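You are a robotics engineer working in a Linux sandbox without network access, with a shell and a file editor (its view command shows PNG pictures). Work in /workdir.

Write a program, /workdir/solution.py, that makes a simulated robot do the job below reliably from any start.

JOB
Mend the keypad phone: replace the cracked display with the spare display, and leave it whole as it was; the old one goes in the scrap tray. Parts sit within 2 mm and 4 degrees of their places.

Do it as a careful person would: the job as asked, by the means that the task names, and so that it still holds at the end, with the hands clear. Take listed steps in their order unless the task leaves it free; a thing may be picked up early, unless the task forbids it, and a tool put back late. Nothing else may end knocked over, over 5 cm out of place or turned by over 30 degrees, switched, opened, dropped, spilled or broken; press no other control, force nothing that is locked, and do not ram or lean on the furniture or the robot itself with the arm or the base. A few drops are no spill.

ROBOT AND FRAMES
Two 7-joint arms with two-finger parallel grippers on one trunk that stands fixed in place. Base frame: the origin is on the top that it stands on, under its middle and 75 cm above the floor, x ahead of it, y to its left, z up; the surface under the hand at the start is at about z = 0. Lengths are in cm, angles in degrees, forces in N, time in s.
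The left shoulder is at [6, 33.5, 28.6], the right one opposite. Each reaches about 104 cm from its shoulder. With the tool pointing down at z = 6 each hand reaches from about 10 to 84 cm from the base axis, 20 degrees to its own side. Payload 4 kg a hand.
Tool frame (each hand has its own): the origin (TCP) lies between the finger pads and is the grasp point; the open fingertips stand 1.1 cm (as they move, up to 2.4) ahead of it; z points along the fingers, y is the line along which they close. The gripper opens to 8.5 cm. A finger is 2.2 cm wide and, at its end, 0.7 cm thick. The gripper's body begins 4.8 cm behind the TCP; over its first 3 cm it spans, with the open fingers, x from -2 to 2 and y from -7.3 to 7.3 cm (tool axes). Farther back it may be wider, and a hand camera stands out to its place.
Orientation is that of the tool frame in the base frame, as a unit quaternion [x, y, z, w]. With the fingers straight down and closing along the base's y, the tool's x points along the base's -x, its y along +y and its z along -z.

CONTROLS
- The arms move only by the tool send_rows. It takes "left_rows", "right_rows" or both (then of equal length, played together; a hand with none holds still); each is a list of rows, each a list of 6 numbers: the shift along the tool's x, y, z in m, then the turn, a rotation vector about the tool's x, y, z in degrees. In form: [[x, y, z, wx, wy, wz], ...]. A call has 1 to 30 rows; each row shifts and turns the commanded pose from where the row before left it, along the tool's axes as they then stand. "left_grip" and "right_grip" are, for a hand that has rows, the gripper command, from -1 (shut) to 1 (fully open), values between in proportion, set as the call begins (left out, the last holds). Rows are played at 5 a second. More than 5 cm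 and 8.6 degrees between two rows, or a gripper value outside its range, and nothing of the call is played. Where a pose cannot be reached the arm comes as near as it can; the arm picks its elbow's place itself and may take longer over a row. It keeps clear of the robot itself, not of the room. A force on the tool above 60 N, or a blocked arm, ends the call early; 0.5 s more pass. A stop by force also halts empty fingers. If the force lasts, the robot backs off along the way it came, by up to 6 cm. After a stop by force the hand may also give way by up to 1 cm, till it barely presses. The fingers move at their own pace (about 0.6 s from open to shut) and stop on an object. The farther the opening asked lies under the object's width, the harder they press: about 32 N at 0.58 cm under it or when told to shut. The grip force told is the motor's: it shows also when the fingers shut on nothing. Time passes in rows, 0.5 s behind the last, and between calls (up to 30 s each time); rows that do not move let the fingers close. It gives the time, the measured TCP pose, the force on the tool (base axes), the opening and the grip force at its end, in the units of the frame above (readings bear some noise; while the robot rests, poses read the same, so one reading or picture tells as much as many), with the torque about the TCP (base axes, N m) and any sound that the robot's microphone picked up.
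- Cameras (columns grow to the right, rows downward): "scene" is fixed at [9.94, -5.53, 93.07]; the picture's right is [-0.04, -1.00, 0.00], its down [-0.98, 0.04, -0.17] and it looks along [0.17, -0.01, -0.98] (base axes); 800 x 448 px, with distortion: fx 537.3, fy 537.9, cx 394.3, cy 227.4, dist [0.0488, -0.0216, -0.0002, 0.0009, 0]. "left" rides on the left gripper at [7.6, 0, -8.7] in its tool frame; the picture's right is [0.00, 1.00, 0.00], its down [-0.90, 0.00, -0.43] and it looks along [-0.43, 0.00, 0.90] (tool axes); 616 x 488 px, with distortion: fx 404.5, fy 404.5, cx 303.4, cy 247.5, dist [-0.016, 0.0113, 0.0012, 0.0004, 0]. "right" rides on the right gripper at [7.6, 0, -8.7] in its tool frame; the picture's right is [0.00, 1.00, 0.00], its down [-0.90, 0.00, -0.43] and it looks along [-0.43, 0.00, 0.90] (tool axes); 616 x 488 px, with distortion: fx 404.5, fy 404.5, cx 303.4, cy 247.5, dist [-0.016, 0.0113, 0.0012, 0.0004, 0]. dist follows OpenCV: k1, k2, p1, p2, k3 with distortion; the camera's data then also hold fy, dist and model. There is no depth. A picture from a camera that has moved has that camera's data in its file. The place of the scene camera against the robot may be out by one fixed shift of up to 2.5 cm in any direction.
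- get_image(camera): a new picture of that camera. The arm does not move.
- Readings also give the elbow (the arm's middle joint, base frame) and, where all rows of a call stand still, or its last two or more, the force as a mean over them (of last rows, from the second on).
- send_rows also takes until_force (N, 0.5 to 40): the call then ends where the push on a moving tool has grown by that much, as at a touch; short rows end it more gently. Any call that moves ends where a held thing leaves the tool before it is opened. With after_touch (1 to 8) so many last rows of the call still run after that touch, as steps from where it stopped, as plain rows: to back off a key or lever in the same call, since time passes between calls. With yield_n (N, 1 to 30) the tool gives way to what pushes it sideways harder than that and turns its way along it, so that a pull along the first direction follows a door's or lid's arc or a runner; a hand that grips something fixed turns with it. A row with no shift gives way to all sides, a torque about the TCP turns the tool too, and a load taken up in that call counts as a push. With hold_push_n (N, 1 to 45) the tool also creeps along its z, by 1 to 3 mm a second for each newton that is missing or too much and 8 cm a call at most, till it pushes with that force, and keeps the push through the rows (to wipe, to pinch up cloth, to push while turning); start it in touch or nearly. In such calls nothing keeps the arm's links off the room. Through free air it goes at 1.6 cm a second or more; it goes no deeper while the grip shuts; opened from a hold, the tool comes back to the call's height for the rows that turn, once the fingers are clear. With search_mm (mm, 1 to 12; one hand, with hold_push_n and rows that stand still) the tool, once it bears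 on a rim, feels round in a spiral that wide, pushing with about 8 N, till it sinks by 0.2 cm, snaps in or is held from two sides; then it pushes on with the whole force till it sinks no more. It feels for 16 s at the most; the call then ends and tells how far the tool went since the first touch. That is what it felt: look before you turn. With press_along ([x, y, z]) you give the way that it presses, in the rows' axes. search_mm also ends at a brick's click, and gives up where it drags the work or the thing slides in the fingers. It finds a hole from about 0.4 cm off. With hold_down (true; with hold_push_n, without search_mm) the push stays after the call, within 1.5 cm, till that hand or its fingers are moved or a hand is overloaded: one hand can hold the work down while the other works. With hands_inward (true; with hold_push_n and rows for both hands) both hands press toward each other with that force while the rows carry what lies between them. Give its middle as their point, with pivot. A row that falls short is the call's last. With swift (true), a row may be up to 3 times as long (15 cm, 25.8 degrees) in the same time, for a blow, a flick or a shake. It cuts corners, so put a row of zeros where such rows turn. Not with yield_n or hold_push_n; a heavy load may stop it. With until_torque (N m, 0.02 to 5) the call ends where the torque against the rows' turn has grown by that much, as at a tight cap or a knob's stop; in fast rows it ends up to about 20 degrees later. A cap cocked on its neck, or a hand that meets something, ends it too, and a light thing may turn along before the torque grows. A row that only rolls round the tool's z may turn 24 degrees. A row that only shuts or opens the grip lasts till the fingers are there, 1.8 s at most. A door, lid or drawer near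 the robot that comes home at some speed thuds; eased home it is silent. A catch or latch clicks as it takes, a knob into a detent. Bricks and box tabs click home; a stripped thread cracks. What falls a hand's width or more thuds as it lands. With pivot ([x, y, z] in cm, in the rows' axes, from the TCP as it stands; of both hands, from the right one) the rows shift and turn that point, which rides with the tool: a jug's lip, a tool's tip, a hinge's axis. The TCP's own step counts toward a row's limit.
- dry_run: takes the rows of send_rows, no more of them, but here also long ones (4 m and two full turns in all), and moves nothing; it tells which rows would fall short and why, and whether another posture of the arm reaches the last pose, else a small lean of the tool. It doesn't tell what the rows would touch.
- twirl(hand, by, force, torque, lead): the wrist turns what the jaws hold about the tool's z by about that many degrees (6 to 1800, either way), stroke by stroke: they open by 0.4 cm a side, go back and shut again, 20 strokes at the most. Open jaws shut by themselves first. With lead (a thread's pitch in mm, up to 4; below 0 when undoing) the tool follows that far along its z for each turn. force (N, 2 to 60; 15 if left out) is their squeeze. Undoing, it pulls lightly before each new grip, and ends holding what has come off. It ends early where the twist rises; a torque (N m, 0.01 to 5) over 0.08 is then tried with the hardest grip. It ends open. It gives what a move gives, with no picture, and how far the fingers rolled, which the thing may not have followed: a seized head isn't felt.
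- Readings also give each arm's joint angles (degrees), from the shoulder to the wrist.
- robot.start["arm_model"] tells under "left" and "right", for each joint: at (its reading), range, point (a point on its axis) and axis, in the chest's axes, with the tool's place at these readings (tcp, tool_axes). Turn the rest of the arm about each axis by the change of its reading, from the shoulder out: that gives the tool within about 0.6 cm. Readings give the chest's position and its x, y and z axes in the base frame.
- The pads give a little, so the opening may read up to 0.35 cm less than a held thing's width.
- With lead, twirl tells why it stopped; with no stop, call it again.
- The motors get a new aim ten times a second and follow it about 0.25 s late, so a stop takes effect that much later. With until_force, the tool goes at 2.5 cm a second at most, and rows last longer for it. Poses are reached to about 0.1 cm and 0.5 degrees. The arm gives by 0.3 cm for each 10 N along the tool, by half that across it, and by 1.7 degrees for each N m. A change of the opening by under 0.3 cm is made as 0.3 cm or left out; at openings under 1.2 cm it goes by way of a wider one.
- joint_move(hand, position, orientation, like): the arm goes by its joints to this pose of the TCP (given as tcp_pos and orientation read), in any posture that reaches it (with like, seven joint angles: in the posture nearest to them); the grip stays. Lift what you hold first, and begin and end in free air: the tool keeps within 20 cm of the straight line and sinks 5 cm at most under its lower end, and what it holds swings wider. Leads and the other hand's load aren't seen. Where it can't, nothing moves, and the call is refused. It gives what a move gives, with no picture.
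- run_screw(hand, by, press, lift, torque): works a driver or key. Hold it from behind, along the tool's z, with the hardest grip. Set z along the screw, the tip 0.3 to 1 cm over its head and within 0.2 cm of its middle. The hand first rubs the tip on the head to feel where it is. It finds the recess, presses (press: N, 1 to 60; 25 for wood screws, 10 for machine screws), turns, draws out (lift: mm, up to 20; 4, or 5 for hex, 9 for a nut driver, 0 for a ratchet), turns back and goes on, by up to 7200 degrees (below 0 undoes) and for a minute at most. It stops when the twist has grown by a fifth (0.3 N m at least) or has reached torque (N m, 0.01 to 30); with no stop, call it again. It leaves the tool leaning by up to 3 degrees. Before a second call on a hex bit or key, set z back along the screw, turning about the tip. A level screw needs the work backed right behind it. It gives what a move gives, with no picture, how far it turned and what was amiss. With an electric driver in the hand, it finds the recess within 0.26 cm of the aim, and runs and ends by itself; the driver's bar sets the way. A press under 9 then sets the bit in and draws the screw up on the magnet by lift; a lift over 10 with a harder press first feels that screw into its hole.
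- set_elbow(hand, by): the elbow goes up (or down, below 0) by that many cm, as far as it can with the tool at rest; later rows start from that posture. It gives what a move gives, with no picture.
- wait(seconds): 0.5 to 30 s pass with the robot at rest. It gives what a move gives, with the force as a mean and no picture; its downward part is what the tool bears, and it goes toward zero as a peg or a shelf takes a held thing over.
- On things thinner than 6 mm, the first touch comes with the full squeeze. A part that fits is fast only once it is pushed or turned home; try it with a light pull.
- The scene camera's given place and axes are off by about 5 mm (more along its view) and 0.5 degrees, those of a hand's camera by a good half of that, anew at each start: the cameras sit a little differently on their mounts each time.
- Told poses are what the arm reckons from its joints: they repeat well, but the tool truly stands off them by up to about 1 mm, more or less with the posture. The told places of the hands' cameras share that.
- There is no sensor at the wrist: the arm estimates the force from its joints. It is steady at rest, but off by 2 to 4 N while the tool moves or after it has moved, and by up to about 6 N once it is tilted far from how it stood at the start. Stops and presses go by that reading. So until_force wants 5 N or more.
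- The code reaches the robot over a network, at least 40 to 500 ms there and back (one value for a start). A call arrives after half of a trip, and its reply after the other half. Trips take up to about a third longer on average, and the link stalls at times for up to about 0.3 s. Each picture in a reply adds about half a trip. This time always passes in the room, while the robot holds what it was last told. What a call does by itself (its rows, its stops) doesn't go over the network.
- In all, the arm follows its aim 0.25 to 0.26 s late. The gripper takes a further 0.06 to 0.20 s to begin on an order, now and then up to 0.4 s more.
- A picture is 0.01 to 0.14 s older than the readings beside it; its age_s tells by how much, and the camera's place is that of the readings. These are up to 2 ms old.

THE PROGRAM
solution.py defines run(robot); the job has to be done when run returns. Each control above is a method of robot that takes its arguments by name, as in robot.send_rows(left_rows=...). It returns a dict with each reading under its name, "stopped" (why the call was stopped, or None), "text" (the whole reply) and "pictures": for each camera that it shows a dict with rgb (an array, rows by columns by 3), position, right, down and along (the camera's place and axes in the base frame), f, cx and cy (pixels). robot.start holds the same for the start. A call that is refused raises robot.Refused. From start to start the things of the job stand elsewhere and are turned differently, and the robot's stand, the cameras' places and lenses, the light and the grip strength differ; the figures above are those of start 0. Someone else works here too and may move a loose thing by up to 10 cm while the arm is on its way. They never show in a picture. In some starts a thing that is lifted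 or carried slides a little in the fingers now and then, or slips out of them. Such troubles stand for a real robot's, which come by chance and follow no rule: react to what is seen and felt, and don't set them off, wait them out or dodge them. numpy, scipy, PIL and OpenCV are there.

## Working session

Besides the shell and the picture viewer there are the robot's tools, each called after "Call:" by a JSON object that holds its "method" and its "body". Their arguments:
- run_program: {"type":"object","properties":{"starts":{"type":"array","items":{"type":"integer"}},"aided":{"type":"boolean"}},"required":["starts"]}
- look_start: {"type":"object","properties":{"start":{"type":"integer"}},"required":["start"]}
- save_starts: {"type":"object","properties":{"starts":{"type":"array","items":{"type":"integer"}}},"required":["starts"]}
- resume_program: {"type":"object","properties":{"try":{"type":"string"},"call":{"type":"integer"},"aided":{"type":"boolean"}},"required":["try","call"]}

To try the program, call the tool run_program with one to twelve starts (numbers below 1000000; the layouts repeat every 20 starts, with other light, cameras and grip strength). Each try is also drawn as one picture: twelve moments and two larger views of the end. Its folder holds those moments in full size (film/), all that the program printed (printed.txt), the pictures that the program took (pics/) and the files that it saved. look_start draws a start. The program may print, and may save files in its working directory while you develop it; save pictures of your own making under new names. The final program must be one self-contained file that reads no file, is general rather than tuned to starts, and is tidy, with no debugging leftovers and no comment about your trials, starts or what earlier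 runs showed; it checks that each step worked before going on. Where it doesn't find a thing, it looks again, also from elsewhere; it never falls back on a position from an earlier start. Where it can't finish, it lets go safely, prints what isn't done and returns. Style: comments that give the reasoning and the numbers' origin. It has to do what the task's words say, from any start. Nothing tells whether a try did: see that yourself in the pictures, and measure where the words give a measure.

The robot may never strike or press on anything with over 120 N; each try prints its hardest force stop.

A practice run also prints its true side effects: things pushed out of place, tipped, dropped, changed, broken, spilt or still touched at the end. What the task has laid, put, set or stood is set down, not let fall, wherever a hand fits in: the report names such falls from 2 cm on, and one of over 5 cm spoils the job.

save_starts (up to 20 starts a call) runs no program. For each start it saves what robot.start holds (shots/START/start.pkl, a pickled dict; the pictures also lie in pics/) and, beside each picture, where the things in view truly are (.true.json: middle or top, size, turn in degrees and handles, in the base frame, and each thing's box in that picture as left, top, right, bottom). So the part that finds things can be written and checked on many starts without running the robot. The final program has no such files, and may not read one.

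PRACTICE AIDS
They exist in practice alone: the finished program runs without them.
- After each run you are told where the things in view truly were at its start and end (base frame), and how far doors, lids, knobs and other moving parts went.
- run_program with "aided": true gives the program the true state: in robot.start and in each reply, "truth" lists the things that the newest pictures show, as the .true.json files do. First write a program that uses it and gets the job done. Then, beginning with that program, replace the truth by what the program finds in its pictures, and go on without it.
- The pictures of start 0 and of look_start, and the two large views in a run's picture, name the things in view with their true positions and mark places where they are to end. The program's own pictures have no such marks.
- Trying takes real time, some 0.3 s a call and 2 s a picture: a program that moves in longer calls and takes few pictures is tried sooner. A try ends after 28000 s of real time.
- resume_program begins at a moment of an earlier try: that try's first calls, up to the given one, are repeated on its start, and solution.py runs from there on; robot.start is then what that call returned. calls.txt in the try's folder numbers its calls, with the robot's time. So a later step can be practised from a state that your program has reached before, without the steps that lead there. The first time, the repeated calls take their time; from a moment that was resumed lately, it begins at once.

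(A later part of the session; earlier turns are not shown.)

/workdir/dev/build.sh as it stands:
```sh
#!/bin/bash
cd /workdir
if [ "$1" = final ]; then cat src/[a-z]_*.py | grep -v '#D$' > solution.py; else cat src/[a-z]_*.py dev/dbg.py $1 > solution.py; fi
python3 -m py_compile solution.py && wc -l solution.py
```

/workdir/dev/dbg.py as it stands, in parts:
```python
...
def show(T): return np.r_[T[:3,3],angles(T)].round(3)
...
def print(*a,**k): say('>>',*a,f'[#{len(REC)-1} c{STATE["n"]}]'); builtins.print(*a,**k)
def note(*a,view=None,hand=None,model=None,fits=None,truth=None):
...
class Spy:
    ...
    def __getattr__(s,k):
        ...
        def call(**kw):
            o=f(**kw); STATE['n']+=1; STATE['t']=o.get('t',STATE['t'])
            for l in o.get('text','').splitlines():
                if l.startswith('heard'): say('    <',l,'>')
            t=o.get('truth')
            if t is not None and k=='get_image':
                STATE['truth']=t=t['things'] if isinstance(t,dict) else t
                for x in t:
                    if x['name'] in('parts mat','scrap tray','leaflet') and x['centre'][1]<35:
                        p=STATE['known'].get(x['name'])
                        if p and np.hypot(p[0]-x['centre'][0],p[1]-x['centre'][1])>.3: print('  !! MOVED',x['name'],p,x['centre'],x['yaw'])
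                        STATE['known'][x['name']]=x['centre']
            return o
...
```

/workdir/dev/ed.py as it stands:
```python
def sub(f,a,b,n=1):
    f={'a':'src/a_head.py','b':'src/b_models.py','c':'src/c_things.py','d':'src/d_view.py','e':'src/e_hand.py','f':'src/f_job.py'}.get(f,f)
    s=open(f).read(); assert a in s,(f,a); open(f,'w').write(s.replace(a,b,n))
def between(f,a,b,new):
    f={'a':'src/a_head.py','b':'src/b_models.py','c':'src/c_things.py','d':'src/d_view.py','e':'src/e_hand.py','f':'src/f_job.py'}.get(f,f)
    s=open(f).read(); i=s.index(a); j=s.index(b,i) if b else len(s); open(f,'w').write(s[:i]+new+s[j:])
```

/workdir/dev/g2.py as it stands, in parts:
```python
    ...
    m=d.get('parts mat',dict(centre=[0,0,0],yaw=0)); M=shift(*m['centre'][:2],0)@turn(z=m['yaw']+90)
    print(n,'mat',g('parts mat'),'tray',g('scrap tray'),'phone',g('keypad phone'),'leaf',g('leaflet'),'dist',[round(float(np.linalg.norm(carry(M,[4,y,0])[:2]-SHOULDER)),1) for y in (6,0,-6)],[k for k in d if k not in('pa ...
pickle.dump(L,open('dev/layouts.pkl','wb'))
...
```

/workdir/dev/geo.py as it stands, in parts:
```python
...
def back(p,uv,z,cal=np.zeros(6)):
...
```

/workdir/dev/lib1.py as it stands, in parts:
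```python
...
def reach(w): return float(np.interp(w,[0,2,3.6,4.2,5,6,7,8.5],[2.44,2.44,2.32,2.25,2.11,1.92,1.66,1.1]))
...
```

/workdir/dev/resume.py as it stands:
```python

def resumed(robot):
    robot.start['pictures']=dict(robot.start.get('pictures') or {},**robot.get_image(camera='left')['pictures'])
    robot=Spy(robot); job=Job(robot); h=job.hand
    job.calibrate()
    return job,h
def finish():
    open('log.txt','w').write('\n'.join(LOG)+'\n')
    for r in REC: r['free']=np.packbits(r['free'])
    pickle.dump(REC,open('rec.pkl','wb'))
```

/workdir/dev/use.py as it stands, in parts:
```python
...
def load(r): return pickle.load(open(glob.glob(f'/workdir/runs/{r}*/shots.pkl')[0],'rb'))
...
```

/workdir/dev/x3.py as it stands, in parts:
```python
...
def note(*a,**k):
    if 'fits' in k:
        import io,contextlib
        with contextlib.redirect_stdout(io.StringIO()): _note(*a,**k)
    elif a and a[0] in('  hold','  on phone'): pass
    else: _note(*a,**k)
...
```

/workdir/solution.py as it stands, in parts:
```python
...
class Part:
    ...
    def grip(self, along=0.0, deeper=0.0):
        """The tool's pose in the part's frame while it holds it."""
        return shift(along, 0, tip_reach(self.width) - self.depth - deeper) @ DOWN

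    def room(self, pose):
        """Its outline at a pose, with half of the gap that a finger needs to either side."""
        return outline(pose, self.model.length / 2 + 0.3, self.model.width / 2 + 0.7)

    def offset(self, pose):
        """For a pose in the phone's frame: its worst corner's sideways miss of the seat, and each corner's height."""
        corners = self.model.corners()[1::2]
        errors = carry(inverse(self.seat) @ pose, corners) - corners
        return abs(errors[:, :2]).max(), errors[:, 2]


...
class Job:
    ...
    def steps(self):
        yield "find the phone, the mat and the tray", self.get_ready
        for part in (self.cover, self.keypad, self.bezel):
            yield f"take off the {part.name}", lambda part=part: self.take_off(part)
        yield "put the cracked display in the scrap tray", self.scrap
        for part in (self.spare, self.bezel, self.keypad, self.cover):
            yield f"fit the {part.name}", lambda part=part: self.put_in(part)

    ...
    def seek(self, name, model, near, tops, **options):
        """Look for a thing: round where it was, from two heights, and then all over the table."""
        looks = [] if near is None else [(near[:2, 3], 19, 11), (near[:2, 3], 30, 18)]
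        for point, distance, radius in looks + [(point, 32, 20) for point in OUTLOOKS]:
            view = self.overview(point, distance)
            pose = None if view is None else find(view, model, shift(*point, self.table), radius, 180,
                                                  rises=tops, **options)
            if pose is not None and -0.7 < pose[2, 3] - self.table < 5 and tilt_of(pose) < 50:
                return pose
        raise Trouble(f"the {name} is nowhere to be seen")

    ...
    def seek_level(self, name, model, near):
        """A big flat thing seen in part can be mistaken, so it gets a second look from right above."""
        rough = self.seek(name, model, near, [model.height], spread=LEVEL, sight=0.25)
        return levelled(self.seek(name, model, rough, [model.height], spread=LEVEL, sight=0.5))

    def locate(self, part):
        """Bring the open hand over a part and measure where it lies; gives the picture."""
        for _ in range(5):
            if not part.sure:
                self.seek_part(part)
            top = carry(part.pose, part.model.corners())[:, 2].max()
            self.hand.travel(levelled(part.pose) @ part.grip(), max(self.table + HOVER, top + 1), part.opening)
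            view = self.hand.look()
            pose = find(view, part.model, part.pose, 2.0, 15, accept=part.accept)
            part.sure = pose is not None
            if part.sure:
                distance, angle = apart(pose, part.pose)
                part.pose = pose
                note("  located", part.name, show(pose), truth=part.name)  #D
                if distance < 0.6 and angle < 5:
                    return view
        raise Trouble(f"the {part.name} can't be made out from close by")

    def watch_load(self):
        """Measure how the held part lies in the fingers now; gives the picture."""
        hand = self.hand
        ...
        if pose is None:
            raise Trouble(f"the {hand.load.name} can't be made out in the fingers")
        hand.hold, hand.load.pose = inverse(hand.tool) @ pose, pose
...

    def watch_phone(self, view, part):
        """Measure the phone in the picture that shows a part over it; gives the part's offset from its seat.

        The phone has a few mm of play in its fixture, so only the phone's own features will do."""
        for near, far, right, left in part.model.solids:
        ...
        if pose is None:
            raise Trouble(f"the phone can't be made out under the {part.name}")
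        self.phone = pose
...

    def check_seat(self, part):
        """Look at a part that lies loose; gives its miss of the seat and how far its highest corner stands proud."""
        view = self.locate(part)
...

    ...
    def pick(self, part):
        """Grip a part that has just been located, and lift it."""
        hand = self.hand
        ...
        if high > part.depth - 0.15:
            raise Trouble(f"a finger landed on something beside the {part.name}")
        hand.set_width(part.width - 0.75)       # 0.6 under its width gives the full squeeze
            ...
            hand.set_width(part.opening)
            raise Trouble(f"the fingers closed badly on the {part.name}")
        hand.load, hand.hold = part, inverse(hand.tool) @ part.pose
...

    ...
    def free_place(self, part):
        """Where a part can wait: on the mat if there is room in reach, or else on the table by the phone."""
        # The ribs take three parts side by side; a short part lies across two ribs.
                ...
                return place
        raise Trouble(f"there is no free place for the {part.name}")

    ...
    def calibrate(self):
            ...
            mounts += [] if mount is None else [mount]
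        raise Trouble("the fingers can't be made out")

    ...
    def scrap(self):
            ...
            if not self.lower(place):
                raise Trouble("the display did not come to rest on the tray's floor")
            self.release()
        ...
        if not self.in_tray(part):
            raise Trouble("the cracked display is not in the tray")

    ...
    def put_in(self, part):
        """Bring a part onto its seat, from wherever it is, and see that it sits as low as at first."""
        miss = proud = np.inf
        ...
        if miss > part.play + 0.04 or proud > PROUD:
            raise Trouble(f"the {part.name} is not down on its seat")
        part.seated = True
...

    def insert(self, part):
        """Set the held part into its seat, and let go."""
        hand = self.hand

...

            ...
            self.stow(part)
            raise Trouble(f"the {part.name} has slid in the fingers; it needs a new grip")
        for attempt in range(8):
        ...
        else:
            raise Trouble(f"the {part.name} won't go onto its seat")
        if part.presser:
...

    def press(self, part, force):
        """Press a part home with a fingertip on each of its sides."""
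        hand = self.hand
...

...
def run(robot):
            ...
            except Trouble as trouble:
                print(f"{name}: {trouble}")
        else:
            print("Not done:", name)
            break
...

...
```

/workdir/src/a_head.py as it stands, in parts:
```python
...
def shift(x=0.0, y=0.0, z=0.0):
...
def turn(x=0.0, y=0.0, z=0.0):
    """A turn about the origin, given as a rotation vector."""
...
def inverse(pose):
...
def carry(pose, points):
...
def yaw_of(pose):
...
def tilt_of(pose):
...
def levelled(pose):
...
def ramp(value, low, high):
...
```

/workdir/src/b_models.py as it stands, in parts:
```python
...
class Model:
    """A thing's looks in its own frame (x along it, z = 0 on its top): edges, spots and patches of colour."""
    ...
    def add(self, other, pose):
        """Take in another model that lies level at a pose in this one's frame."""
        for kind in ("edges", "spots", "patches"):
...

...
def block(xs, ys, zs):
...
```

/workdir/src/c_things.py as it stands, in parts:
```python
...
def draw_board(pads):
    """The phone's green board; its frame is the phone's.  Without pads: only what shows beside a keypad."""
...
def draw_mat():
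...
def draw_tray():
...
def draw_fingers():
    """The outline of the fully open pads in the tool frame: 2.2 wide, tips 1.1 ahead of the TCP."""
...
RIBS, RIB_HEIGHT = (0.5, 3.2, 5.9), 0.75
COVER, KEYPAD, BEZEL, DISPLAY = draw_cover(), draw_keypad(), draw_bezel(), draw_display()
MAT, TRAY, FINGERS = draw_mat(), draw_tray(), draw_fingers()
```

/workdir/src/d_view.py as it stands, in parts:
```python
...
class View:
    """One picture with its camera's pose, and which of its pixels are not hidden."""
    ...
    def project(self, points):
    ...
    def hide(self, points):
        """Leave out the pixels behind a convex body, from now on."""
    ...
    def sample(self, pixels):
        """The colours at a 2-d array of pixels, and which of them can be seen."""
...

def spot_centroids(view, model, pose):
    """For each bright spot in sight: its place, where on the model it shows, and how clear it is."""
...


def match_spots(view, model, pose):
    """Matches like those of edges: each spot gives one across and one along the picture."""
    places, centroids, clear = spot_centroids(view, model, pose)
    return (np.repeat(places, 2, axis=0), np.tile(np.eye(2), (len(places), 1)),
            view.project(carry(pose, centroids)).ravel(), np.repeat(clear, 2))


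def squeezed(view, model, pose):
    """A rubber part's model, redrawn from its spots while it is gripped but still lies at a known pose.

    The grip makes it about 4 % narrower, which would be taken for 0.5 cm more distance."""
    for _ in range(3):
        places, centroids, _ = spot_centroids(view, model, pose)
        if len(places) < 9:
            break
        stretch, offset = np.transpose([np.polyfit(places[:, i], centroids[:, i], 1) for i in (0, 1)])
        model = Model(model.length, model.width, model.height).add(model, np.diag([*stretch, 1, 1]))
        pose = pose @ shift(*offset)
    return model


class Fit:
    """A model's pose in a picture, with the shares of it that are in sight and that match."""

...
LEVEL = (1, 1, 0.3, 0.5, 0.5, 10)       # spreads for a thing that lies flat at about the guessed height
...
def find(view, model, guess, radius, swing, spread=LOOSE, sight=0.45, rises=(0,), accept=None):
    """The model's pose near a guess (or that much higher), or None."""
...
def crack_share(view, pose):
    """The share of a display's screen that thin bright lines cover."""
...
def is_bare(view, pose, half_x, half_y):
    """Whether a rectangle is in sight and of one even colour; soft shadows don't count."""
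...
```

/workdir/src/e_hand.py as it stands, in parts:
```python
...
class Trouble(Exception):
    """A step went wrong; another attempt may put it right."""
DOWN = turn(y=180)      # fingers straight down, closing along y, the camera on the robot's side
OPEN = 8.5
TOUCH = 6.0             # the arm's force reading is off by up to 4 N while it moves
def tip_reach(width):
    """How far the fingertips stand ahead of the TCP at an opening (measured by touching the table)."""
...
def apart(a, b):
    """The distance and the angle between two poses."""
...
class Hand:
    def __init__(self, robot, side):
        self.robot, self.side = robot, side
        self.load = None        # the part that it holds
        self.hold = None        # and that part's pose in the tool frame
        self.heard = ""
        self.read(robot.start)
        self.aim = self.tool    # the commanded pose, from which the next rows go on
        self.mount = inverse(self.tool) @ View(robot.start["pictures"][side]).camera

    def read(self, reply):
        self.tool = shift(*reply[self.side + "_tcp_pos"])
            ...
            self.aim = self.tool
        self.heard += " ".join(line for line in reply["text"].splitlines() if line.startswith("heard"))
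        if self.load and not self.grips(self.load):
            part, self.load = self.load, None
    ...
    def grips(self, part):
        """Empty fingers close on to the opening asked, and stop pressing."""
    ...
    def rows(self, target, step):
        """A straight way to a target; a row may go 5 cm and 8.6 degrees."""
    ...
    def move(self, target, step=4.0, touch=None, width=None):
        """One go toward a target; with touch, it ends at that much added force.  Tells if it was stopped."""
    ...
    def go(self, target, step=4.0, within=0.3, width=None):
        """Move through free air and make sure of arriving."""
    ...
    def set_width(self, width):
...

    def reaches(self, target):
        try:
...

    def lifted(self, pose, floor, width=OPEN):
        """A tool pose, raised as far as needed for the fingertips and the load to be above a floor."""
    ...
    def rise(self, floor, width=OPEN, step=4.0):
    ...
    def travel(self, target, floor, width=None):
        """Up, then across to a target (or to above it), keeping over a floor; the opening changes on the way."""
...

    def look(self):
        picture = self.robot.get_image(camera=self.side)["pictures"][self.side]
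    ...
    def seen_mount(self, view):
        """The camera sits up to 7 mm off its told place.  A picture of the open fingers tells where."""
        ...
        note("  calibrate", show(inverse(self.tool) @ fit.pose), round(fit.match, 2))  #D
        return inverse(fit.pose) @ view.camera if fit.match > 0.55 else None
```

```bash
cd /workdir && cp -r src /tmp/src_bak1 && python3 - <<'E'
exec(open('dev/ed.py').read())
# ---- view: drop the per-grip stretch
between('d','def squeezed(','class Fit:','')
between('d','def spot_centroids(','class Fit:','''def match_spots(view, model, pose):
    """Matches like those of edges: each bright spot's centroid gives one across and one along the picture."""
    spots = model.spots
    steps = np.linspace(-1, 1, 21)
    grid = np.stack([*np.meshgrid(steps, steps), np.zeros((21, 21))], axis=-1).reshape(-1, 3)
    window = spots[:, None, :3] + grid * np.c_[spots[:, 3:5], np.zeros(len(spots))][:, None]
    rgb, seen = view.sample(view.project(carry(pose, window)))
    value = rgb[np.arange(len(spots)), :, spots[:, 5].astype(int)]
    low, high = np.percentile(value, [15, 98], axis=1, keepdims=True)
    weight = ramp((value - low) / (high - low + 1e-6), 0.25, 0.75)
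    centroids = np.sum(weight[..., None] * window, axis=1) / (weight.sum(axis=1, keepdims=True) + 1e-9)
    clear = ramp((high / (low + 0.05))[:, 0], 1.2, 1.7)
    shown = seen.all(axis=1)
    return (np.repeat(spots[shown, :3], 2, axis=0), np.tile(np.eye(2), (shown.sum(), 1)),
            view.project(carry(pose, centroids[shown])).ravel(), np.repeat(clear[shown], 2))


''')
sub('c','MAT, TRAY, FINGERS = draw_mat(), draw_tray(), draw_fingers()\n','''MAT, TRAY, FINGERS = draw_mat(), draw_tray(), draw_fingers()
# The grip makes the rubber keypad 4 % narrower, which would be taken for 0.5 cm more distance.
SQUEEZED_KEYPAD = Model(KEYPAD.length, KEYPAD.width, KEYPAD.height).add(KEYPAD, np.diag([1, 0.958, 1, 1]))
''')
sub('b','"""Take in another model that lies level at a pose in this one\'s frame."""','"""Take in another model, shifted or stretched into this one\'s frame."""')
# ---- hand
sub('e','''        self.robot, self.side = robot, side
''','''        self.robot, self.side = robot, side
        self.outward = 1 if side == "left" else -1
        self.shoulder = np.array([6.0, 33.5 * self.outward])
''')
sub('e','''        self.heard = ""
''','')
sub('e','''        self.heard += " ".join(line for line in reply["text"].splitlines() if line.startswith("heard"))
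''','')
sub('e','''View(robot.start["pictures"][side]).camera
''','''View(robot.start["pictures"][side]).camera
        self.calibrated = False
''')
between('e','    def reaches(self','    def lifted(','''    def out_of_ring(self, pose, nearest, farthest):
        """The level way by which a pose lies outside a ring round the shoulder."""
        way = pose[:2, 3] - self.shoulder
        return way * (1 - np.clip(np.linalg.norm(way), nearest, farthest) / np.linalg.norm(way))

    def reaches(self, target):
        """Upright and near the table, the hand gets to within 23 to 69.5 of its shoulder; 1 is kept in hand."""
        if self.out_of_ring(target, 24, 68.5).any():
            return False
        try:
            return "every row" in self.robot.dry_run(**{self.side + "_rows": self.rows(target, 4.0)[:30]})["text"]
        except self.robot.Refused:
            return False

''')
sub('e','''    def look(self):''','''    def enter(self):
        """To a place high over the work, from where the way to either is clear of the own shoulder."""
        self.go(shift(30, 10 * self.outward, 28) @ DOWN, within=1)

    def park(self):
        """The arms don't avoid each other, so the idle one waits far out on its own side."""
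        self.go(shift(28, 52 * self.outward, 38) @ turn(z=40 * self.outward) @ DOWN, within=1)

    def look(self):''')
sub('e','if fit.match > 0.55 else None','if fit.match > 0.4 else None')
E
cat > src/f_job.py <<'E'
# ------------------------------------------------------------------ the job

class Part:
    def __init__(self, name, model, seat, width, opening, depth, play, presser=None, held_model=None, accept=None):
        self.name, self.model, self.held_model = name, model, held_model or model
        self.accept = accept                        # tells it from its look-alike
        self.seat = shift(seat[0], 0, seat[1])      # its pose on the board
        self.width, self.opening = width, opening   # where it is gripped, and the opening that goes round it
        self.depth = depth                          # how far under its top the fingertips go
        self.play = play                            # how far to a side it can lie on its seat
        self.presser = presser                      # if it snaps on: the opening that puts a fingertip on each side
        self.pose, self.sure = None, False          # where it was last, and whether it should still be there
        self.state = "seated"                       # or "stowed", or "astray" from its grip till it is either
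        self.heights = None                         # of its corners over the seat, as first seen in the phone
        self.misses = 0                             # failed grips in a row

    def grip(self, along=0.0, deeper=0.0):
        """The tool's pose in the part's frame while it holds it."""
        return shift(along, 0, tip_reach(self.width) - self.depth - deeper) @ DOWN

    def room(self, pose):
        """Its outline at a pose, with half of the gap that a finger needs to either side."""
        return outline(pose, self.model.length / 2 + 0.3, self.model.width / 2 + 0.7)

    def offset(self, pose):
        """For a pose in the phone's frame: its worst corner's sideways miss of the seat, and each corner's height."""
        corners = self.model.corners()[1::2]
        errors = carry(inverse(self.seat) @ pose, corners) - corners
        return abs(errors[:, :2]).max(), errors[:, 2]


def outline(pose, half_x, half_y):
    corners = [(half_x, half_y, 0), (half_x, -half_y, 0), (-half_x, -half_y, 0), (-half_x, half_y, 0)]
    return carry(pose, corners)[:, :2].astype(np.float32)


CRACKED = 0.03          # cracks cover about a tenth of the broken screen
PROUD = 0.065           # a part on its seat's rim stands 1 mm high, one that has not snapped 1.4 mm
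BOARD_HEIGHT = 1.95     # over the table
CARRY, HOVER = 3.3, 4.2     # the phone's keys, the highest things about, are 2.7 high; a fall from here is short
ATTEMPTS = 9
# Points on the table to look at, one after the other, for a thing that is not where it was.
OUTLOOKS = [(28, 0), (26, 18), (26, -20), (38, 10), (38, -16), (16, 8), (16, -12), (30, 32)]


class Job:
    def __init__(self, robot):
        self.hand, self.idle_hand = Hand(robot, "left"), Hand(robot, "right")
        # The keypad is held by its keys, just above its thin base; the displays at their very foot,
        # since the rounded fingertips ride over an edge that they overlap by less than 2 mm.
        self.cover = Part("cover", COVER, (0, 0.639), 5.0, 6.0, 0.62, 0.11, presser=4.2)
        self.keypad = Part("keypad", KEYPAD, (-2.606, 0.746), 3.7, 4.7, 0.30, 0.065, held_model=SQUEEZED_KEYPAD)
        self.bezel = Part("bezel", BEZEL, (2.696, 0.443), 4.3, 5.1, 0.42, 0.09, presser=3.3)
        self.cracked = Part("cracked display", DISPLAY, (2.68, 0.42), 3.6, 4.15, 0.52, 0.06,
                            accept=lambda view, pose: crack_share(view, pose) > CRACKED)
        self.spare = Part("spare display", DISPLAY, (2.68, 0.42), 3.6, 4.4, 0.42, 0.06,
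                          accept=lambda view, pose: crack_share(view, pose) < CRACKED)
        self.spare.state = "stowed"
        self.stack = [self.spare, self.bezel, self.keypad, self.cover]      # the mended phone, from the bottom
        self.phone = self.mat = self.tray = None
        self.table = 0.0
        self.overviews = []     # pictures from high up, to tell bare places by
        self.taken = []         # places that turned out not to be free

    def steps(self):
        """Each step starts from however things are, and does nothing more where it is done already."""
        yield "find the phone, the mat and the tray", self.get_ready
        for part in self.stack[:0:-1]:
            yield f"take off the {part.name}", lambda part=part: self.take_off(part)
        yield "put the cracked display in the scrap tray", self.scrap
        for part in self.stack:
            yield f"fit the {part.name}", lambda part=part: self.put_in(part)

    # ---- looking

    def ready_hand(self):
        """Looking for things wants an empty hand whose camera's place is known."""
        if self.hand.load:
            self.stow()
        mounts = []
        for point in [] if self.hand.calibrated else OUTLOOKS:
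            mount = self.hand.seen_mount(self.overview(point, 32))
            if mount is not None:
                for other in mounts:
                    if apart(mount, other)[0] < 0.08:       # two pictures agree on it
                        self.hand.mount, self.hand.calibrated = (mount + other) / 2, True
                        return
                mounts.append(mount)
        if not self.hand.calibrated:
            raise Trouble("the fingers can't be made out")

    def change_hands(self):
        note("  CHANGE HANDS")  #D
        self.hand.rise(self.table + 8)
        self.hand.enter()
        self.hand.park()
        self.hand, self.idle_hand = self.idle_hand, self.hand
        self.hand.enter()
        self.ready_hand()

    def overview(self, point, distance):
        """A picture of a point on the table from that far above, or from as near to there as is easy to reach."""
        # The camera is 7.6 short of the TCP and 8.7 over it; at 17 degrees the point shows above the fingers.
        # Beyond x = 38 stands the leaflet.
        hand = self.hand
        target = shift(min(point[0] + 7.6 - 0.3 * distance, 38), point[1], self.table + distance - 8.7) @ DOWN
        hand.rise(self.table + 8)
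        hand.go(shift(*-hand.out_of_ring(target, 26, 61)) @ target, within=1, width=OPEN)
        self.overviews.append(hand.look())
        return self.overviews[-1]

    def seek(self, name, model, near, tops, **options):
        """Look for a thing: round where it was, from two heights, and then all over the table."""
        self.ready_hand()
        looks = [] if near is None else [(near[:2, 3], 19, 11), (near[:2, 3], 30, 18)]
        for point, distance, radius in looks + [(point, 32, 20) for point in OUTLOOKS]:
            pose = find(self.overview(point, distance), model, shift(*point, self.table), radius, 180,
                        rises=tops, **options)
            if pose is not None and -0.7 < pose[2, 3] - self.table < 5 and tilt_of(pose) < 50:
                return pose
        raise Trouble(f"the {name} is nowhere to be seen")

    def seek_part(self, part):
        # It may lie on the table or the mat, on the ribs or the fixture's plate, or on the phone.
        tops = part.model.height + np.array([0.15, 1.05, 2.1])
        part.pose = self.seek(part.name, part.model, part.pose, tops, accept=part.accept)
        part.sure = True

    def seek_level(self, name, model, near):
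        """A big flat thing seen in part can be mistaken, so it gets a second look from right above."""
        rough = self.seek(name, model, near, [model.height], spread=LEVEL, sight=0.25)
        return levelled(self.seek(name, model, rough, [model.height], spread=LEVEL, sight=0.5))

    def locate(self, part):
        """Bring an open hand over a part and measure where it lies; gives the picture."""
        self.ready_hand()
        for _ in range(5):
            if not part.sure:
                self.seek_part(part)
            target = levelled(part.pose) @ part.grip()
            floor = max(self.table + HOVER, carry(part.pose, part.model.corners())[:, 2].max() + 1)
            # Each hand reaches the places and turns to the angles that the other one doesn't.
            if not self.hand.reaches(self.hand.lifted(target, floor)):
                self.change_hands()
            self.hand.travel(target, floor, part.opening)
            view = self.hand.look()
            pose = find(view, part.model, part.pose, 2.0, 15, accept=part.accept)
            part.sure = pose is not None
            if part.sure:
                distance, angle = apart(pose, part.pose)
                part.pose = pose
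                note("  located", part.name, show(pose), truth=part.name)  #D
                if distance < 0.6 and angle < 5:
                    return view
        raise Trouble(f"the {part.name} can't be made out from close by")

    def watch_load(self):
        """Measure how the held part lies in the fingers now; gives the picture."""
        hand = self.hand
        view = hand.look()
        pose = find(view, hand.load.held_model, hand.tool @ hand.hold, 0.9, 6)
        if pose is None:
            pose = find(view, hand.load.held_model, hand.tool @ hand.hold, 3.0, 30, rises=(0, -0.8))
        if pose is None:
            raise Trouble(f"the {hand.load.name} can't be made out in the fingers")
        hand.hold, hand.load.pose = inverse(hand.tool) @ pose, pose
        note("  hold", show(hand.load.grip() @ hand.hold), hand.width, truth=hand.load.name)  #D
        return view

    def watch_phone(self, view, part):
        """Measure the phone in the picture that shows a part over it; gives the part's offset from its seat.

        The phone has a few mm of play in its fixture, so only the phone's own features will do."""
        for near, far, right, left in part.model.solids:
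            view.hide(carry(part.pose, block((near, far), (right, left), (-part.model.height / 2, 0))))
        under = [other for other in (self.bezel, self.keypad) if other.state == "seated" and other is not part]
        model = draw_board(pads=self.keypad not in under)
        for other in under:
            model.add(other.model, other.seat)
        pose = find(view, model, levelled(self.phone), 0.7, 3, LEVEL, sight=0.15)
        if pose is None:
            raise Trouble(f"the phone can't be made out under the {part.name}")
        self.phone = pose
        note("  on phone", show(inverse(part.seat) @ inverse(pose) @ part.pose), "phone", show(pose))  #D
        return part.offset(inverse(pose) @ part.pose)

    def check_seat(self, part):
        """Look at a part that lies loose; gives its miss of the seat and how far its highest corner stands proud."""
        view = self.locate(part)
        if apart(part.pose, self.phone @ part.seat)[0] > 1:
            return np.inf, np.inf
        miss, heights = self.watch_phone(view, part)
        note("  CHECK", part.name, round(miss, 3), heights - part.heights)  #D
        return miss, (heights - part.heights).max()

    # ---- picking up and setting down

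    def pick(self, part):
        """Grip a part that has just been located, and lift it."""
        hand = self.hand
        # Small tilts are the fit's noise.  After a failed grip, try it a little elsewhere.
        pose = part.pose if tilt_of(part.pose) > 3 else levelled(part.pose)
        along, deeper = [(0, 0), (0, 0.07), (-0.2, 0), (0.2, 0.07)][part.misses % 4]
        grip = part.grip(along * part.model.length, deeper)
        part.misses += 1
        hand.go(pose @ shift(z=part.depth + 0.4) @ grip, step=1.0, within=0.15)
        hand.move(pose @ grip, step=0.12, touch=TOUCH)
        high = -(inverse(pose @ grip) @ hand.tool)[2, 3]
        note("  at grip", show(inverse(pose @ grip) @ hand.tool), bool(hand.stopped), hand.force)  #D
        if high > part.depth - 0.15:
            raise Trouble(f"a finger landed on something beside the {part.name}")
        hand.set_width(part.width - 0.75)       # 0.6 under its width gives the full squeeze
        note("  gripped", hand.width, hand.squeeze, hand.force)  #D
        if not hand.grips(part) or hand.width > part.width + 0.3:
            hand.set_width(part.opening)
            raise Trouble(f"the fingers closed badly on the {part.name}")
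        hand.load, hand.hold = part, inverse(hand.tool) @ part.pose
        part.state, part.misses = "astray", 0
        hand.move(shift(z=1.0) @ hand.aim, step=0.25)       # slowly: a snapped part lets go with a jerk
        hand.rise(self.table + CARRY)
        self.watch_load()

    def fetch(self, part):
        if self.hand.load is not part:
            view = self.locate(part)
            if part.heights is None:        # the fit's own errors, up to 0.8 mm, are the same when it is put back
                part.heights = self.watch_phone(view, part)[1].clip(-0.08, 0.08)
                note("  first heights", part.heights)  #D
            self.pick(part)

    def release(self):
        part, self.hand.load = self.hand.load, None
        part.pose, part.sure = self.hand.tool @ self.hand.hold, True
        self.hand.set_width(part.opening)

    def lower(self, target):
        """Lower the hand till its load rests; tells whether that was at the target's height."""
        hand = self.hand
        touched = hand.move(shift(z=0.5) @ target, step=0.4, touch=TOUCH)
        touched = touched or hand.move(shift(z=-0.6) @ target, step=0.12, touch=TOUCH)
        note("  lowered", touched, show(inverse(target) @ hand.tool), hand.force)  #D
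        return touched and abs(hand.tool[2, 3] - target[2, 3]) < 0.3

    def free_place(self, part):
        """Where a part can wait: on the mat if there is room in reach, or else on the table by the phone."""
        # The ribs take three parts side by side; a short part lies across two ribs.
        rib_x = RIBS[1] if part is self.cover else (RIBS[1] + RIBS[2]) / 2
        grounds = [self.mat @ shift(rib_x, y, RIB_HEIGHT) for y in (5.2, -6.6, -0.9)]
        grounds += [self.mat @ shift(-5.5, y) for y in (5, 2, -1)]
        on_mat = len(grounds)
        level = shift(*self.phone[:2, 3], self.table) @ turn(z=yaw_of(self.phone))
        grounds += sorted((level @ shift(x, y) for x in range(-12, 9) for y in range(-20, 25)),
                          key=lambda pose: apart(pose, level)[0])
        blocked = [outline(level, 9.5, 4.5), outline(self.tray, 6.5, 6)] + self.taken    # the fixture, the tray
        blocked += [other.room(other.pose) for other in self.stack + [self.cracked] if other is not part]
        for index, ground in enumerate(grounds):
            place = ground @ shift(z=part.model.height)
            if (not any(cv2.intersectConvexConvex(part.room(ground), other)[0] > 0 for other in blocked)
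                    and (index < on_mat or any(is_bare(view, ground, part.model.length / 2 + 0.5, part.opening / 2 + 0.8)
                                               for view in self.overviews))
                    and self.hand.reaches(place @ inverse(self.hand.hold))):
                return place
        raise Trouble(f"there is no free place for the {part.name}")

    def stow(self):
        """Set the held part down, away from the phone, and see where it lies."""
        hand, part = self.hand, self.hand.load
        place = self.free_place(part)
        hand.travel(place @ inverse(hand.hold), self.table + CARRY)
        self.watch_load()       # it may have slid on the way
        hand.travel(place @ inverse(hand.hold), self.table + CARRY)
        if not self.lower(place @ inverse(hand.hold)):
            self.taken.append(outline(place, 1, 1))
            raise Trouble(f"the place for the {part.name} was not as expected")
        self.release()
        self.locate(part)
        part.state = "stowed"

    # ---- the steps

    def get_ready(self):
        if self.phone is not None:
            return
        # The hands start close over the standing leaflet (26.5 high): up first, then back.
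        self.idle_hand.rise(33)
        self.idle_hand.park()
        self.hand.rise(33)
        self.hand.enter()
        self.seek_part(self.cover)
        self.mat = self.seek_level("parts mat", MAT, None)
        self.spare.pose = self.mat @ shift(-5.5, -4.5)      # the mat's stand for a spare part
        self.seek_part(self.spare)
        self.tray = self.seek_level("scrap tray", TRAY, None)
        self.locate(self.cover)
        self.phone = levelled(self.cover.pose) @ inverse(self.cover.seat)
        self.table = self.phone[2, 3] - BOARD_HEIGHT
        for part in (self.keypad, self.bezel, self.cracked):
            part.pose, part.sure = self.phone @ part.seat, True
        note("mat", show(self.mat), "tray", show(self.tray), "spare", show(self.spare.pose), "table", self.table)  #D

    def take_off(self, part):
        if part.state != "stowed":
            self.fetch(part)
            self.stow()

    def scrap(self):
        part = self.cracked
        self.tray = self.seek_level("scrap tray", TRAY, self.tray)
        if part.state != "seated":
            self.seek_part(part)
            if self.in_tray(part):
                return
        self.fetch(part)
        self.spare.heights = part.heights
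        for _ in range(4):
            self.hand.travel(self.tray_target(), self.table + CARRY)
            tray = find(self.watch_load(), TRAY, self.tray, 11, 90, LEVEL, sight=0.2)
            if tray is None:
                raise Trouble("the scrap tray is not where it was")
            shifted, self.tray = apart(tray, self.tray)[0], levelled(tray)
            if shifted < 1:
                break
        if not self.lower(self.tray_target()):
            raise Trouble("the display did not come to rest on the tray's floor")
        self.release()
        self.seek_part(part)
        if not self.in_tray(part):
            raise Trouble("the cracked display is not in the tray")

    def tray_target(self):
        """The tool's pose that has the held part on the tray's floor, 0.4 over the table."""
        hand = self.hand
        # Half turned along the arm, the hand keeps its camera clear of the other arm's foot.  Where the tray
        # is too far or too near, it leans, so that the wrist (33 up the tool) stays within easy reach.
        x, y = self.tray[:2, 3] - hand.shoulder
        lean_x, lean_y = np.degrees(hand.out_of_ring(self.tray, 27, 66) / 33)
        place = shift(*self.tray[:2, 3], -10) @ turn(lean_y, -lean_x) @ turn(z=np.degrees(np.arctan2(y, x)) / 2)
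        return hand.lifted(place @ inverse(hand.hold), self.table + 0.4)

    def in_tray(self, part):
        return abs(carry(inverse(self.tray) @ part.pose, part.model.corners())[:, :2]).max() < 5.5

    def put_in(self, part):
        """Bring a part onto its seat, from wherever it is, and see that it sits as low as at first."""
        for other in self.stack[:self.stack.index(part):-1]:
            self.take_off(other)
        miss = proud = np.inf
        if self.hand.load is not part:
            miss, proud = self.check_seat(part)
        if miss > part.play + 0.04 or proud > (0.3 if part.presser else PROUD):
            if self.hand.load is not part:
                self.pick(part)
            self.insert(part)
            miss, proud = self.check_seat(part)
        for force in (24, 32) if part.presser else ():
            if miss < part.play + 0.04 and PROUD < proud < 0.3:
                self.press(part, force)
                miss, proud = self.check_seat(part)
        if miss > part.play + 0.04 or proud > PROUD:
            raise Trouble(f"the {part.name} is not down on its seat")
        part.state = "seated"
        if part is self.keypad:     # it serves as a mark for the cover, wherever in its play it has come to lie
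            part.seat = levelled(inverse(self.phone) @ part.pose)

    def insert(self, part):
        """Set the held part into its seat, and let go."""
        hand = self.hand

        def over_seat(height):
            return self.phone @ part.seat @ shift(z=height) @ inverse(hand.hold)

        hand.travel(over_seat(0), self.table + CARRY)
        self.watch_phone(self.watch_load(), part)
        slid = part.grip() @ hand.hold
        if apart(slid, np.eye(4))[1] > 7 or abs(slid[0, 3]) > 0.25 * part.model.length or abs(slid[2, 3]) > 0.25:
            self.stow()
            raise Trouble(f"the {part.name} has slid in the fingers; it needs a new grip")
        for attempt in range(8):
            hand.move(over_seat(0.7), step=0.4, touch=8)
            if attempt == 0:
                self.watch_phone(self.watch_load(), part)
                hand.move(over_seat(0.6), touch=8)
            # On a slow way straight down the arm keeps to its line within about 0.2 mm.
            hand.move(over_seat(-0.6), step=0.1, touch=TOUCH)
            miss, heights = self.watch_phone(self.watch_load(), part)
            note("  TOUCH", part.name, round(miss, 3), heights, bool(hand.stopped))  #D
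            # A snap part rests 1.5 mm high.  Beside a display, the fingertips land first, on its seat's rim.
            if miss < 0.8 * part.play + 0.004 * attempt and heights.mean() < (0.55 if part is self.spare else 0.27):
                break
        else:
            raise Trouble(f"the {part.name} won't go onto its seat")
        if part.presser:
            hand.move(shift(z=-1.4) @ hand.aim, step=0.1, touch=24 if part is self.cover else 18)
            note("  pushed", show(inverse(self.phone @ part.seat) @ hand.tool @ hand.hold))  #D
        self.release()

    def press(self, part, force):
        """Press a part home with a fingertip on each of its sides."""
        hand = self.hand
        top = levelled(part.pose) @ shift(z=tip_reach(part.presser)) @ DOWN
        hand.go(shift(z=0.6) @ top, step=1.0, width=part.presser)
        hand.move(shift(z=-2.0) @ top, step=0.1, touch=force)
        note("  pressed", force, show(inverse(self.phone @ part.seat) @ hand.tool @ shift(z=tip_reach(hand.width)) @ DOWN))  #D

    # ---- the end

    def put_away(self):
        if self.hand.load:
            self.stow()

    def let_go(self):
        """The last resort for a part that is still held: straight down till it rests."""
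        if self.hand.load:
            self.hand.move(shift(z=-6) @ self.hand.aim, step=0.15, touch=TOUCH)
            self.release()

    def withdraw(self):
        self.hand.rise(self.table + 8)
        self.hand.enter()


def run(robot):
    job = Job(robot)
    steps = list(job.steps())
    done, failures = 0, [0] * len(steps)
    while done < len(steps) and max(failures) < ATTEMPTS:
        name, step = steps[done]
        note("STEP", name)  #D
        try:
            step()
            done += 1
        except Trouble as trouble:
            print(f"{name}: {trouble}")
            failures[done] += 1
            if failures[done] % 3 == 0 and done > 0:    # the fault may lie with the part underneath
                done -= 1
    for step in (job.put_away, job.let_go, job.withdraw):
        try:
            step()
        except Trouble as trouble:
            print(f"at the end: {trouble}")
    if done < len(steps):
        print("Not done:", "; ".join(name for name, _ in steps[failures.index(ATTEMPTS):]))
    else:
        print("The phone is whole again with the spare display, and the cracked one is in the scrap tray.")
E
sed -i 's/job.calibrate()/job.ready_hand()/' dev/resume.py; dev/build.sh
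```

```text
1139 solution.py
```

Call:
{"method": "run_program", "body": {"starts": [19,2,10,8], "aided": true}}

```text
start 19: the program ran to its end; ended at 309 s after 238 calls; force stops 0; side effects: none; picture: runs/023_start19/film.png
truly, at the start (base frame, cm): spare display middle [19.6, 8.9, 1.3], turned -123.0 degrees; keypad middle [26.2, -10.0, 2.3], turned -90.0 degrees; display bezel middle [31.3, -10.0, 2.2], turned -90.0 degrees; phone cover middle [28.8, -10.0, 2.2], turned -90.0 degrees; cracked display middle [31.5, -10.0, 2.2], turned -90.0 degrees; scrap top [32.0, -31.3, 0.4], turned -126.0 degrees; leaflet middle [56.4, -1.6, 13.3], turned -90.0 degrees; parts mat middle [26.6, 9.6, 0.6], turned -123.0 degrees; keypad phone middle [28.8, -10.0, 1.5], turned -90.0 degrees; scrap tray middle [32.0, -31.3, 1.1], turned -126.0 degrees
truly, at the end (base frame, cm): spare display middle [31.5, -10.0, 2.2], turned -90.0 degrees; keypad middle [26.3, -10.0, 2.3], turned -90.0 degrees; display bezel middle [31.3, -10.0, 2.2], turned -90.0 degrees; phone cover middle [28.8, -10.0, 2.2], turned -90.0 degrees; cracked display middle [32.1, -31.4, 0.6], turned -124.0 degrees; scrap top [31.9, -31.3, 0.4], turned -126.0 degrees; parts mat middle [26.6, 9.6, 0.6], turned -123.0 degrees; keypad phone middle [28.8, -10.0, 1.5], turned -90.0 degrees; leaflet middle [56.4, -1.6, 13.3], turned -90.0 degrees; scrap tray middle [31.9, -31.3, 1.1], turned -126.0 degrees; shield can middle [44.5, 42.2, 1.2], turned -90.0 degrees
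take off the keypad: the fingers closed badly on the keypad
put the cracked display in the scrap tray: the cracked display slipped out of the fingers
fit the keypad: the fingers closed badly on the keypad
The phone is whole again with the spare display, and the cracked one is in the scrap tray.
END calls 238 pictures 62 t 308.7

start 2: the program ran to its end; ended at 239 s after 207 calls; force stops 0; side effects: none; picture: runs/023_start2/film.png
truly, at the start (base frame, cm): spare display middle [33.1, 9.1, 1.3], turned -69.0 degrees; keypad middle [26.2, -5.0, 2.3], turned -90.0 degrees; display bezel middle [31.3, -5.0, 2.2], turned -90.0 degrees; phone cover middle [28.8, -5.0, 2.2], turned -90.0 degrees; cracked display middle [31.5, -5.0, 2.2], turned -90.0 degrees; scrap top [23.1, -17.0, 0.4], turned -87.0 degrees; leaflet middle [60.5, -11.3, 13.3], turned -91.0 degrees; parts mat middle [36.6, 15.3, 0.6], turned -69.0 degrees; keypad phone middle [28.8, -5.0, 1.5], turned -90.0 degrees
truly, at the end (base frame, cm): spare display middle [31.5, -5.0, 2.2], turned -90.0 degrees; keypad middle [26.2, -5.1, 2.4], turned -90.0 degrees; display bezel middle [31.2, -5.1, 2.2], turned -90.0 degrees; phone cover middle [28.8, -5.1, 2.2], turned -90.0 degrees; cracked display middle [23.1, -17.1, 0.6], turned -125.0 degrees; scrap top [23.1, -17.0, 0.4], turned -87.0 degrees; parts mat middle [36.6, 15.3, 0.6], turned -69.0 degrees; keypad phone middle [28.8, -5.1, 1.5], turned -90.0 degrees; scrap tray middle [23.1, -17.0, 1.1], turned -87.0 degrees; leaflet middle [60.5, -11.3, 13.3], turned -91.0 degrees
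fit the keypad: the keypad slipped out of the fingers
The phone is whole again with the spare display, and the cracked one is in the scrap tray.
END calls 207 pictures 53 t 239.0

start 10: the program ran to its end; ended at 357 s after 338 calls; force stops 0; side effects: none; picture: runs/023_start10/film.png
truly, at the start (base frame, cm): spare display middle [19.6, 14.8, 1.3], turned -121.0 degrees; keypad middle [26.2, -5.0, 2.3], turned -90.0 degrees; display bezel middle [31.3, -5.0, 2.2], turned -90.0 degrees; phone cover middle [28.8, -5.0, 2.2], turned -90.0 degrees; cracked display middle [31.5, -5.0, 2.2], turned -90.0 degrees; scrap top [34.1, -21.2, 0.4], turned -109.0 degrees; leaflet middle [57.2, -12.4, 13.3], turned -94.0 degrees; scrap tray middle [34.1, -21.2, 1.1], turned -109.0 degrees; parts mat middle [26.6, 15.8, 0.6], turned -121.0 degrees; keypad phone middle [28.8, -5.0, 1.5], turned -90.0 degrees; shield can middle [44.5, 47.2, 1.2], turned -90.0 degrees
truly, at the end (base frame, cm): spare display middle [31.5, -5.0, 2.2], turned -90.0 degrees; keypad middle [26.3, -5.0, 2.3], turned -90.0 degrees; display bezel middle [31.3, -5.0, 2.2], turned -90.0 degrees; phone cover middle [28.8, -5.0, 2.2], turned -90.0 degrees; cracked display middle [34.2, -21.2, 0.6], turned -121.0 degrees; scrap top [34.1, -21.2, 0.4], turned -109.0 degrees; keypad phone middle [28.8, -5.0, 1.5], turned -90.0 degrees; scrap tray middle [34.1, -21.2, 1.1], turned -109.0 degrees; leaflet middle [57.2, -12.4, 13.3], turned -94.0 degrees; short cover plate middle [26.1, 51.2, 1.2], turned -90.0 degrees; aerial module middle [35.9, 51.4, 1.3], turned -90.0 degrees; side key module middle [35.9, 56.2, 1.3], turned -90.0 degrees; parts mat middle [26.6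, 15.8, 0.6], turned -121.0 degrees; parts mat middle [35.3, 53.0, 0.6], turned -90.0 degrees; card reader middle [44.5, 52.6, 1.2], turned -90.0 degrees; shield can middle [44.5, 47.2, 1.2], turned -90.0 degrees
fit the bezel: the bezel slipped out of the fingers
fit the keypad: the keypad is not down on its seat
fit the keypad: the keypad is not down on its seat
fit the keypad: the keypad is not down on its seat
fit the keypad: the fingers closed badly on the keypad
fit the keypad: the keypad is not down on its seat
fit the cover: the cover slipped out of the fingers
The phone is whole again with the spare display, and the cracked one is in the scrap tray.
END calls 338 pictures 89 t 356.9

start 8: the program ran to its end; ended at 261 s after 238 calls; force stops 0; side effects: none; picture: runs/023_start8/film.png
truly, at the start (base frame, cm): spare display middle [11.8, 9.7, 1.3], turned -101.0 degrees; keypad middle [21.2, -5.0, 2.3], turned -90.0 degrees; display bezel middle [26.3, -5.0, 2.2], turned -90.0 degrees; phone cover middle [23.8, -5.0, 2.2], turned -90.0 degrees; cracked display middle [26.5, -5.0, 2.2], turned -90.0 degrees; scrap top [28.4, -26.2, 0.4], turned -70.0 degrees; leaflet middle [52.8, 0.1, 13.3], turned -90.0 degrees; scrap tray middle [28.4, -26.2, 1.1], turned -70.0 degrees; keypad phone middle [23.8, -5.0, 1.5], turned -90.0 degrees; parts mat middle [18.1, 13.1, 0.6], turned -101.0 degrees
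truly, at the end (base frame, cm): spare display middle [26.5, -5.0, 2.2], turned -90.0 degrees; keypad middle [21.2, -5.0, 2.3], turned -90.0 degrees; display bezel middle [26.2, -5.0, 2.2], turned -90.0 degrees; phone cover middle [23.8, -5.0, 2.2], turned -90.0 degrees; cracked display middle [28.5, -26.3, 0.6], turned -125.0 degrees; scrap top [28.4, -26.2, 0.4], turned -70.0 degrees; parts mat middle [18.1, 13.1, 0.6], turned -101.0 degrees; leaflet middle [52.8, 0.1, 13.3], turned -90.0 degrees; keypad phone middle [23.8, -5.0, 1.5], turned -90.0 degrees
fit the spare display: the spare display is not down on its seat
The phone is whole again with the spare display, and the cracked one is in the scrap tray.
END calls 238 pictures 65 t 261.2
```

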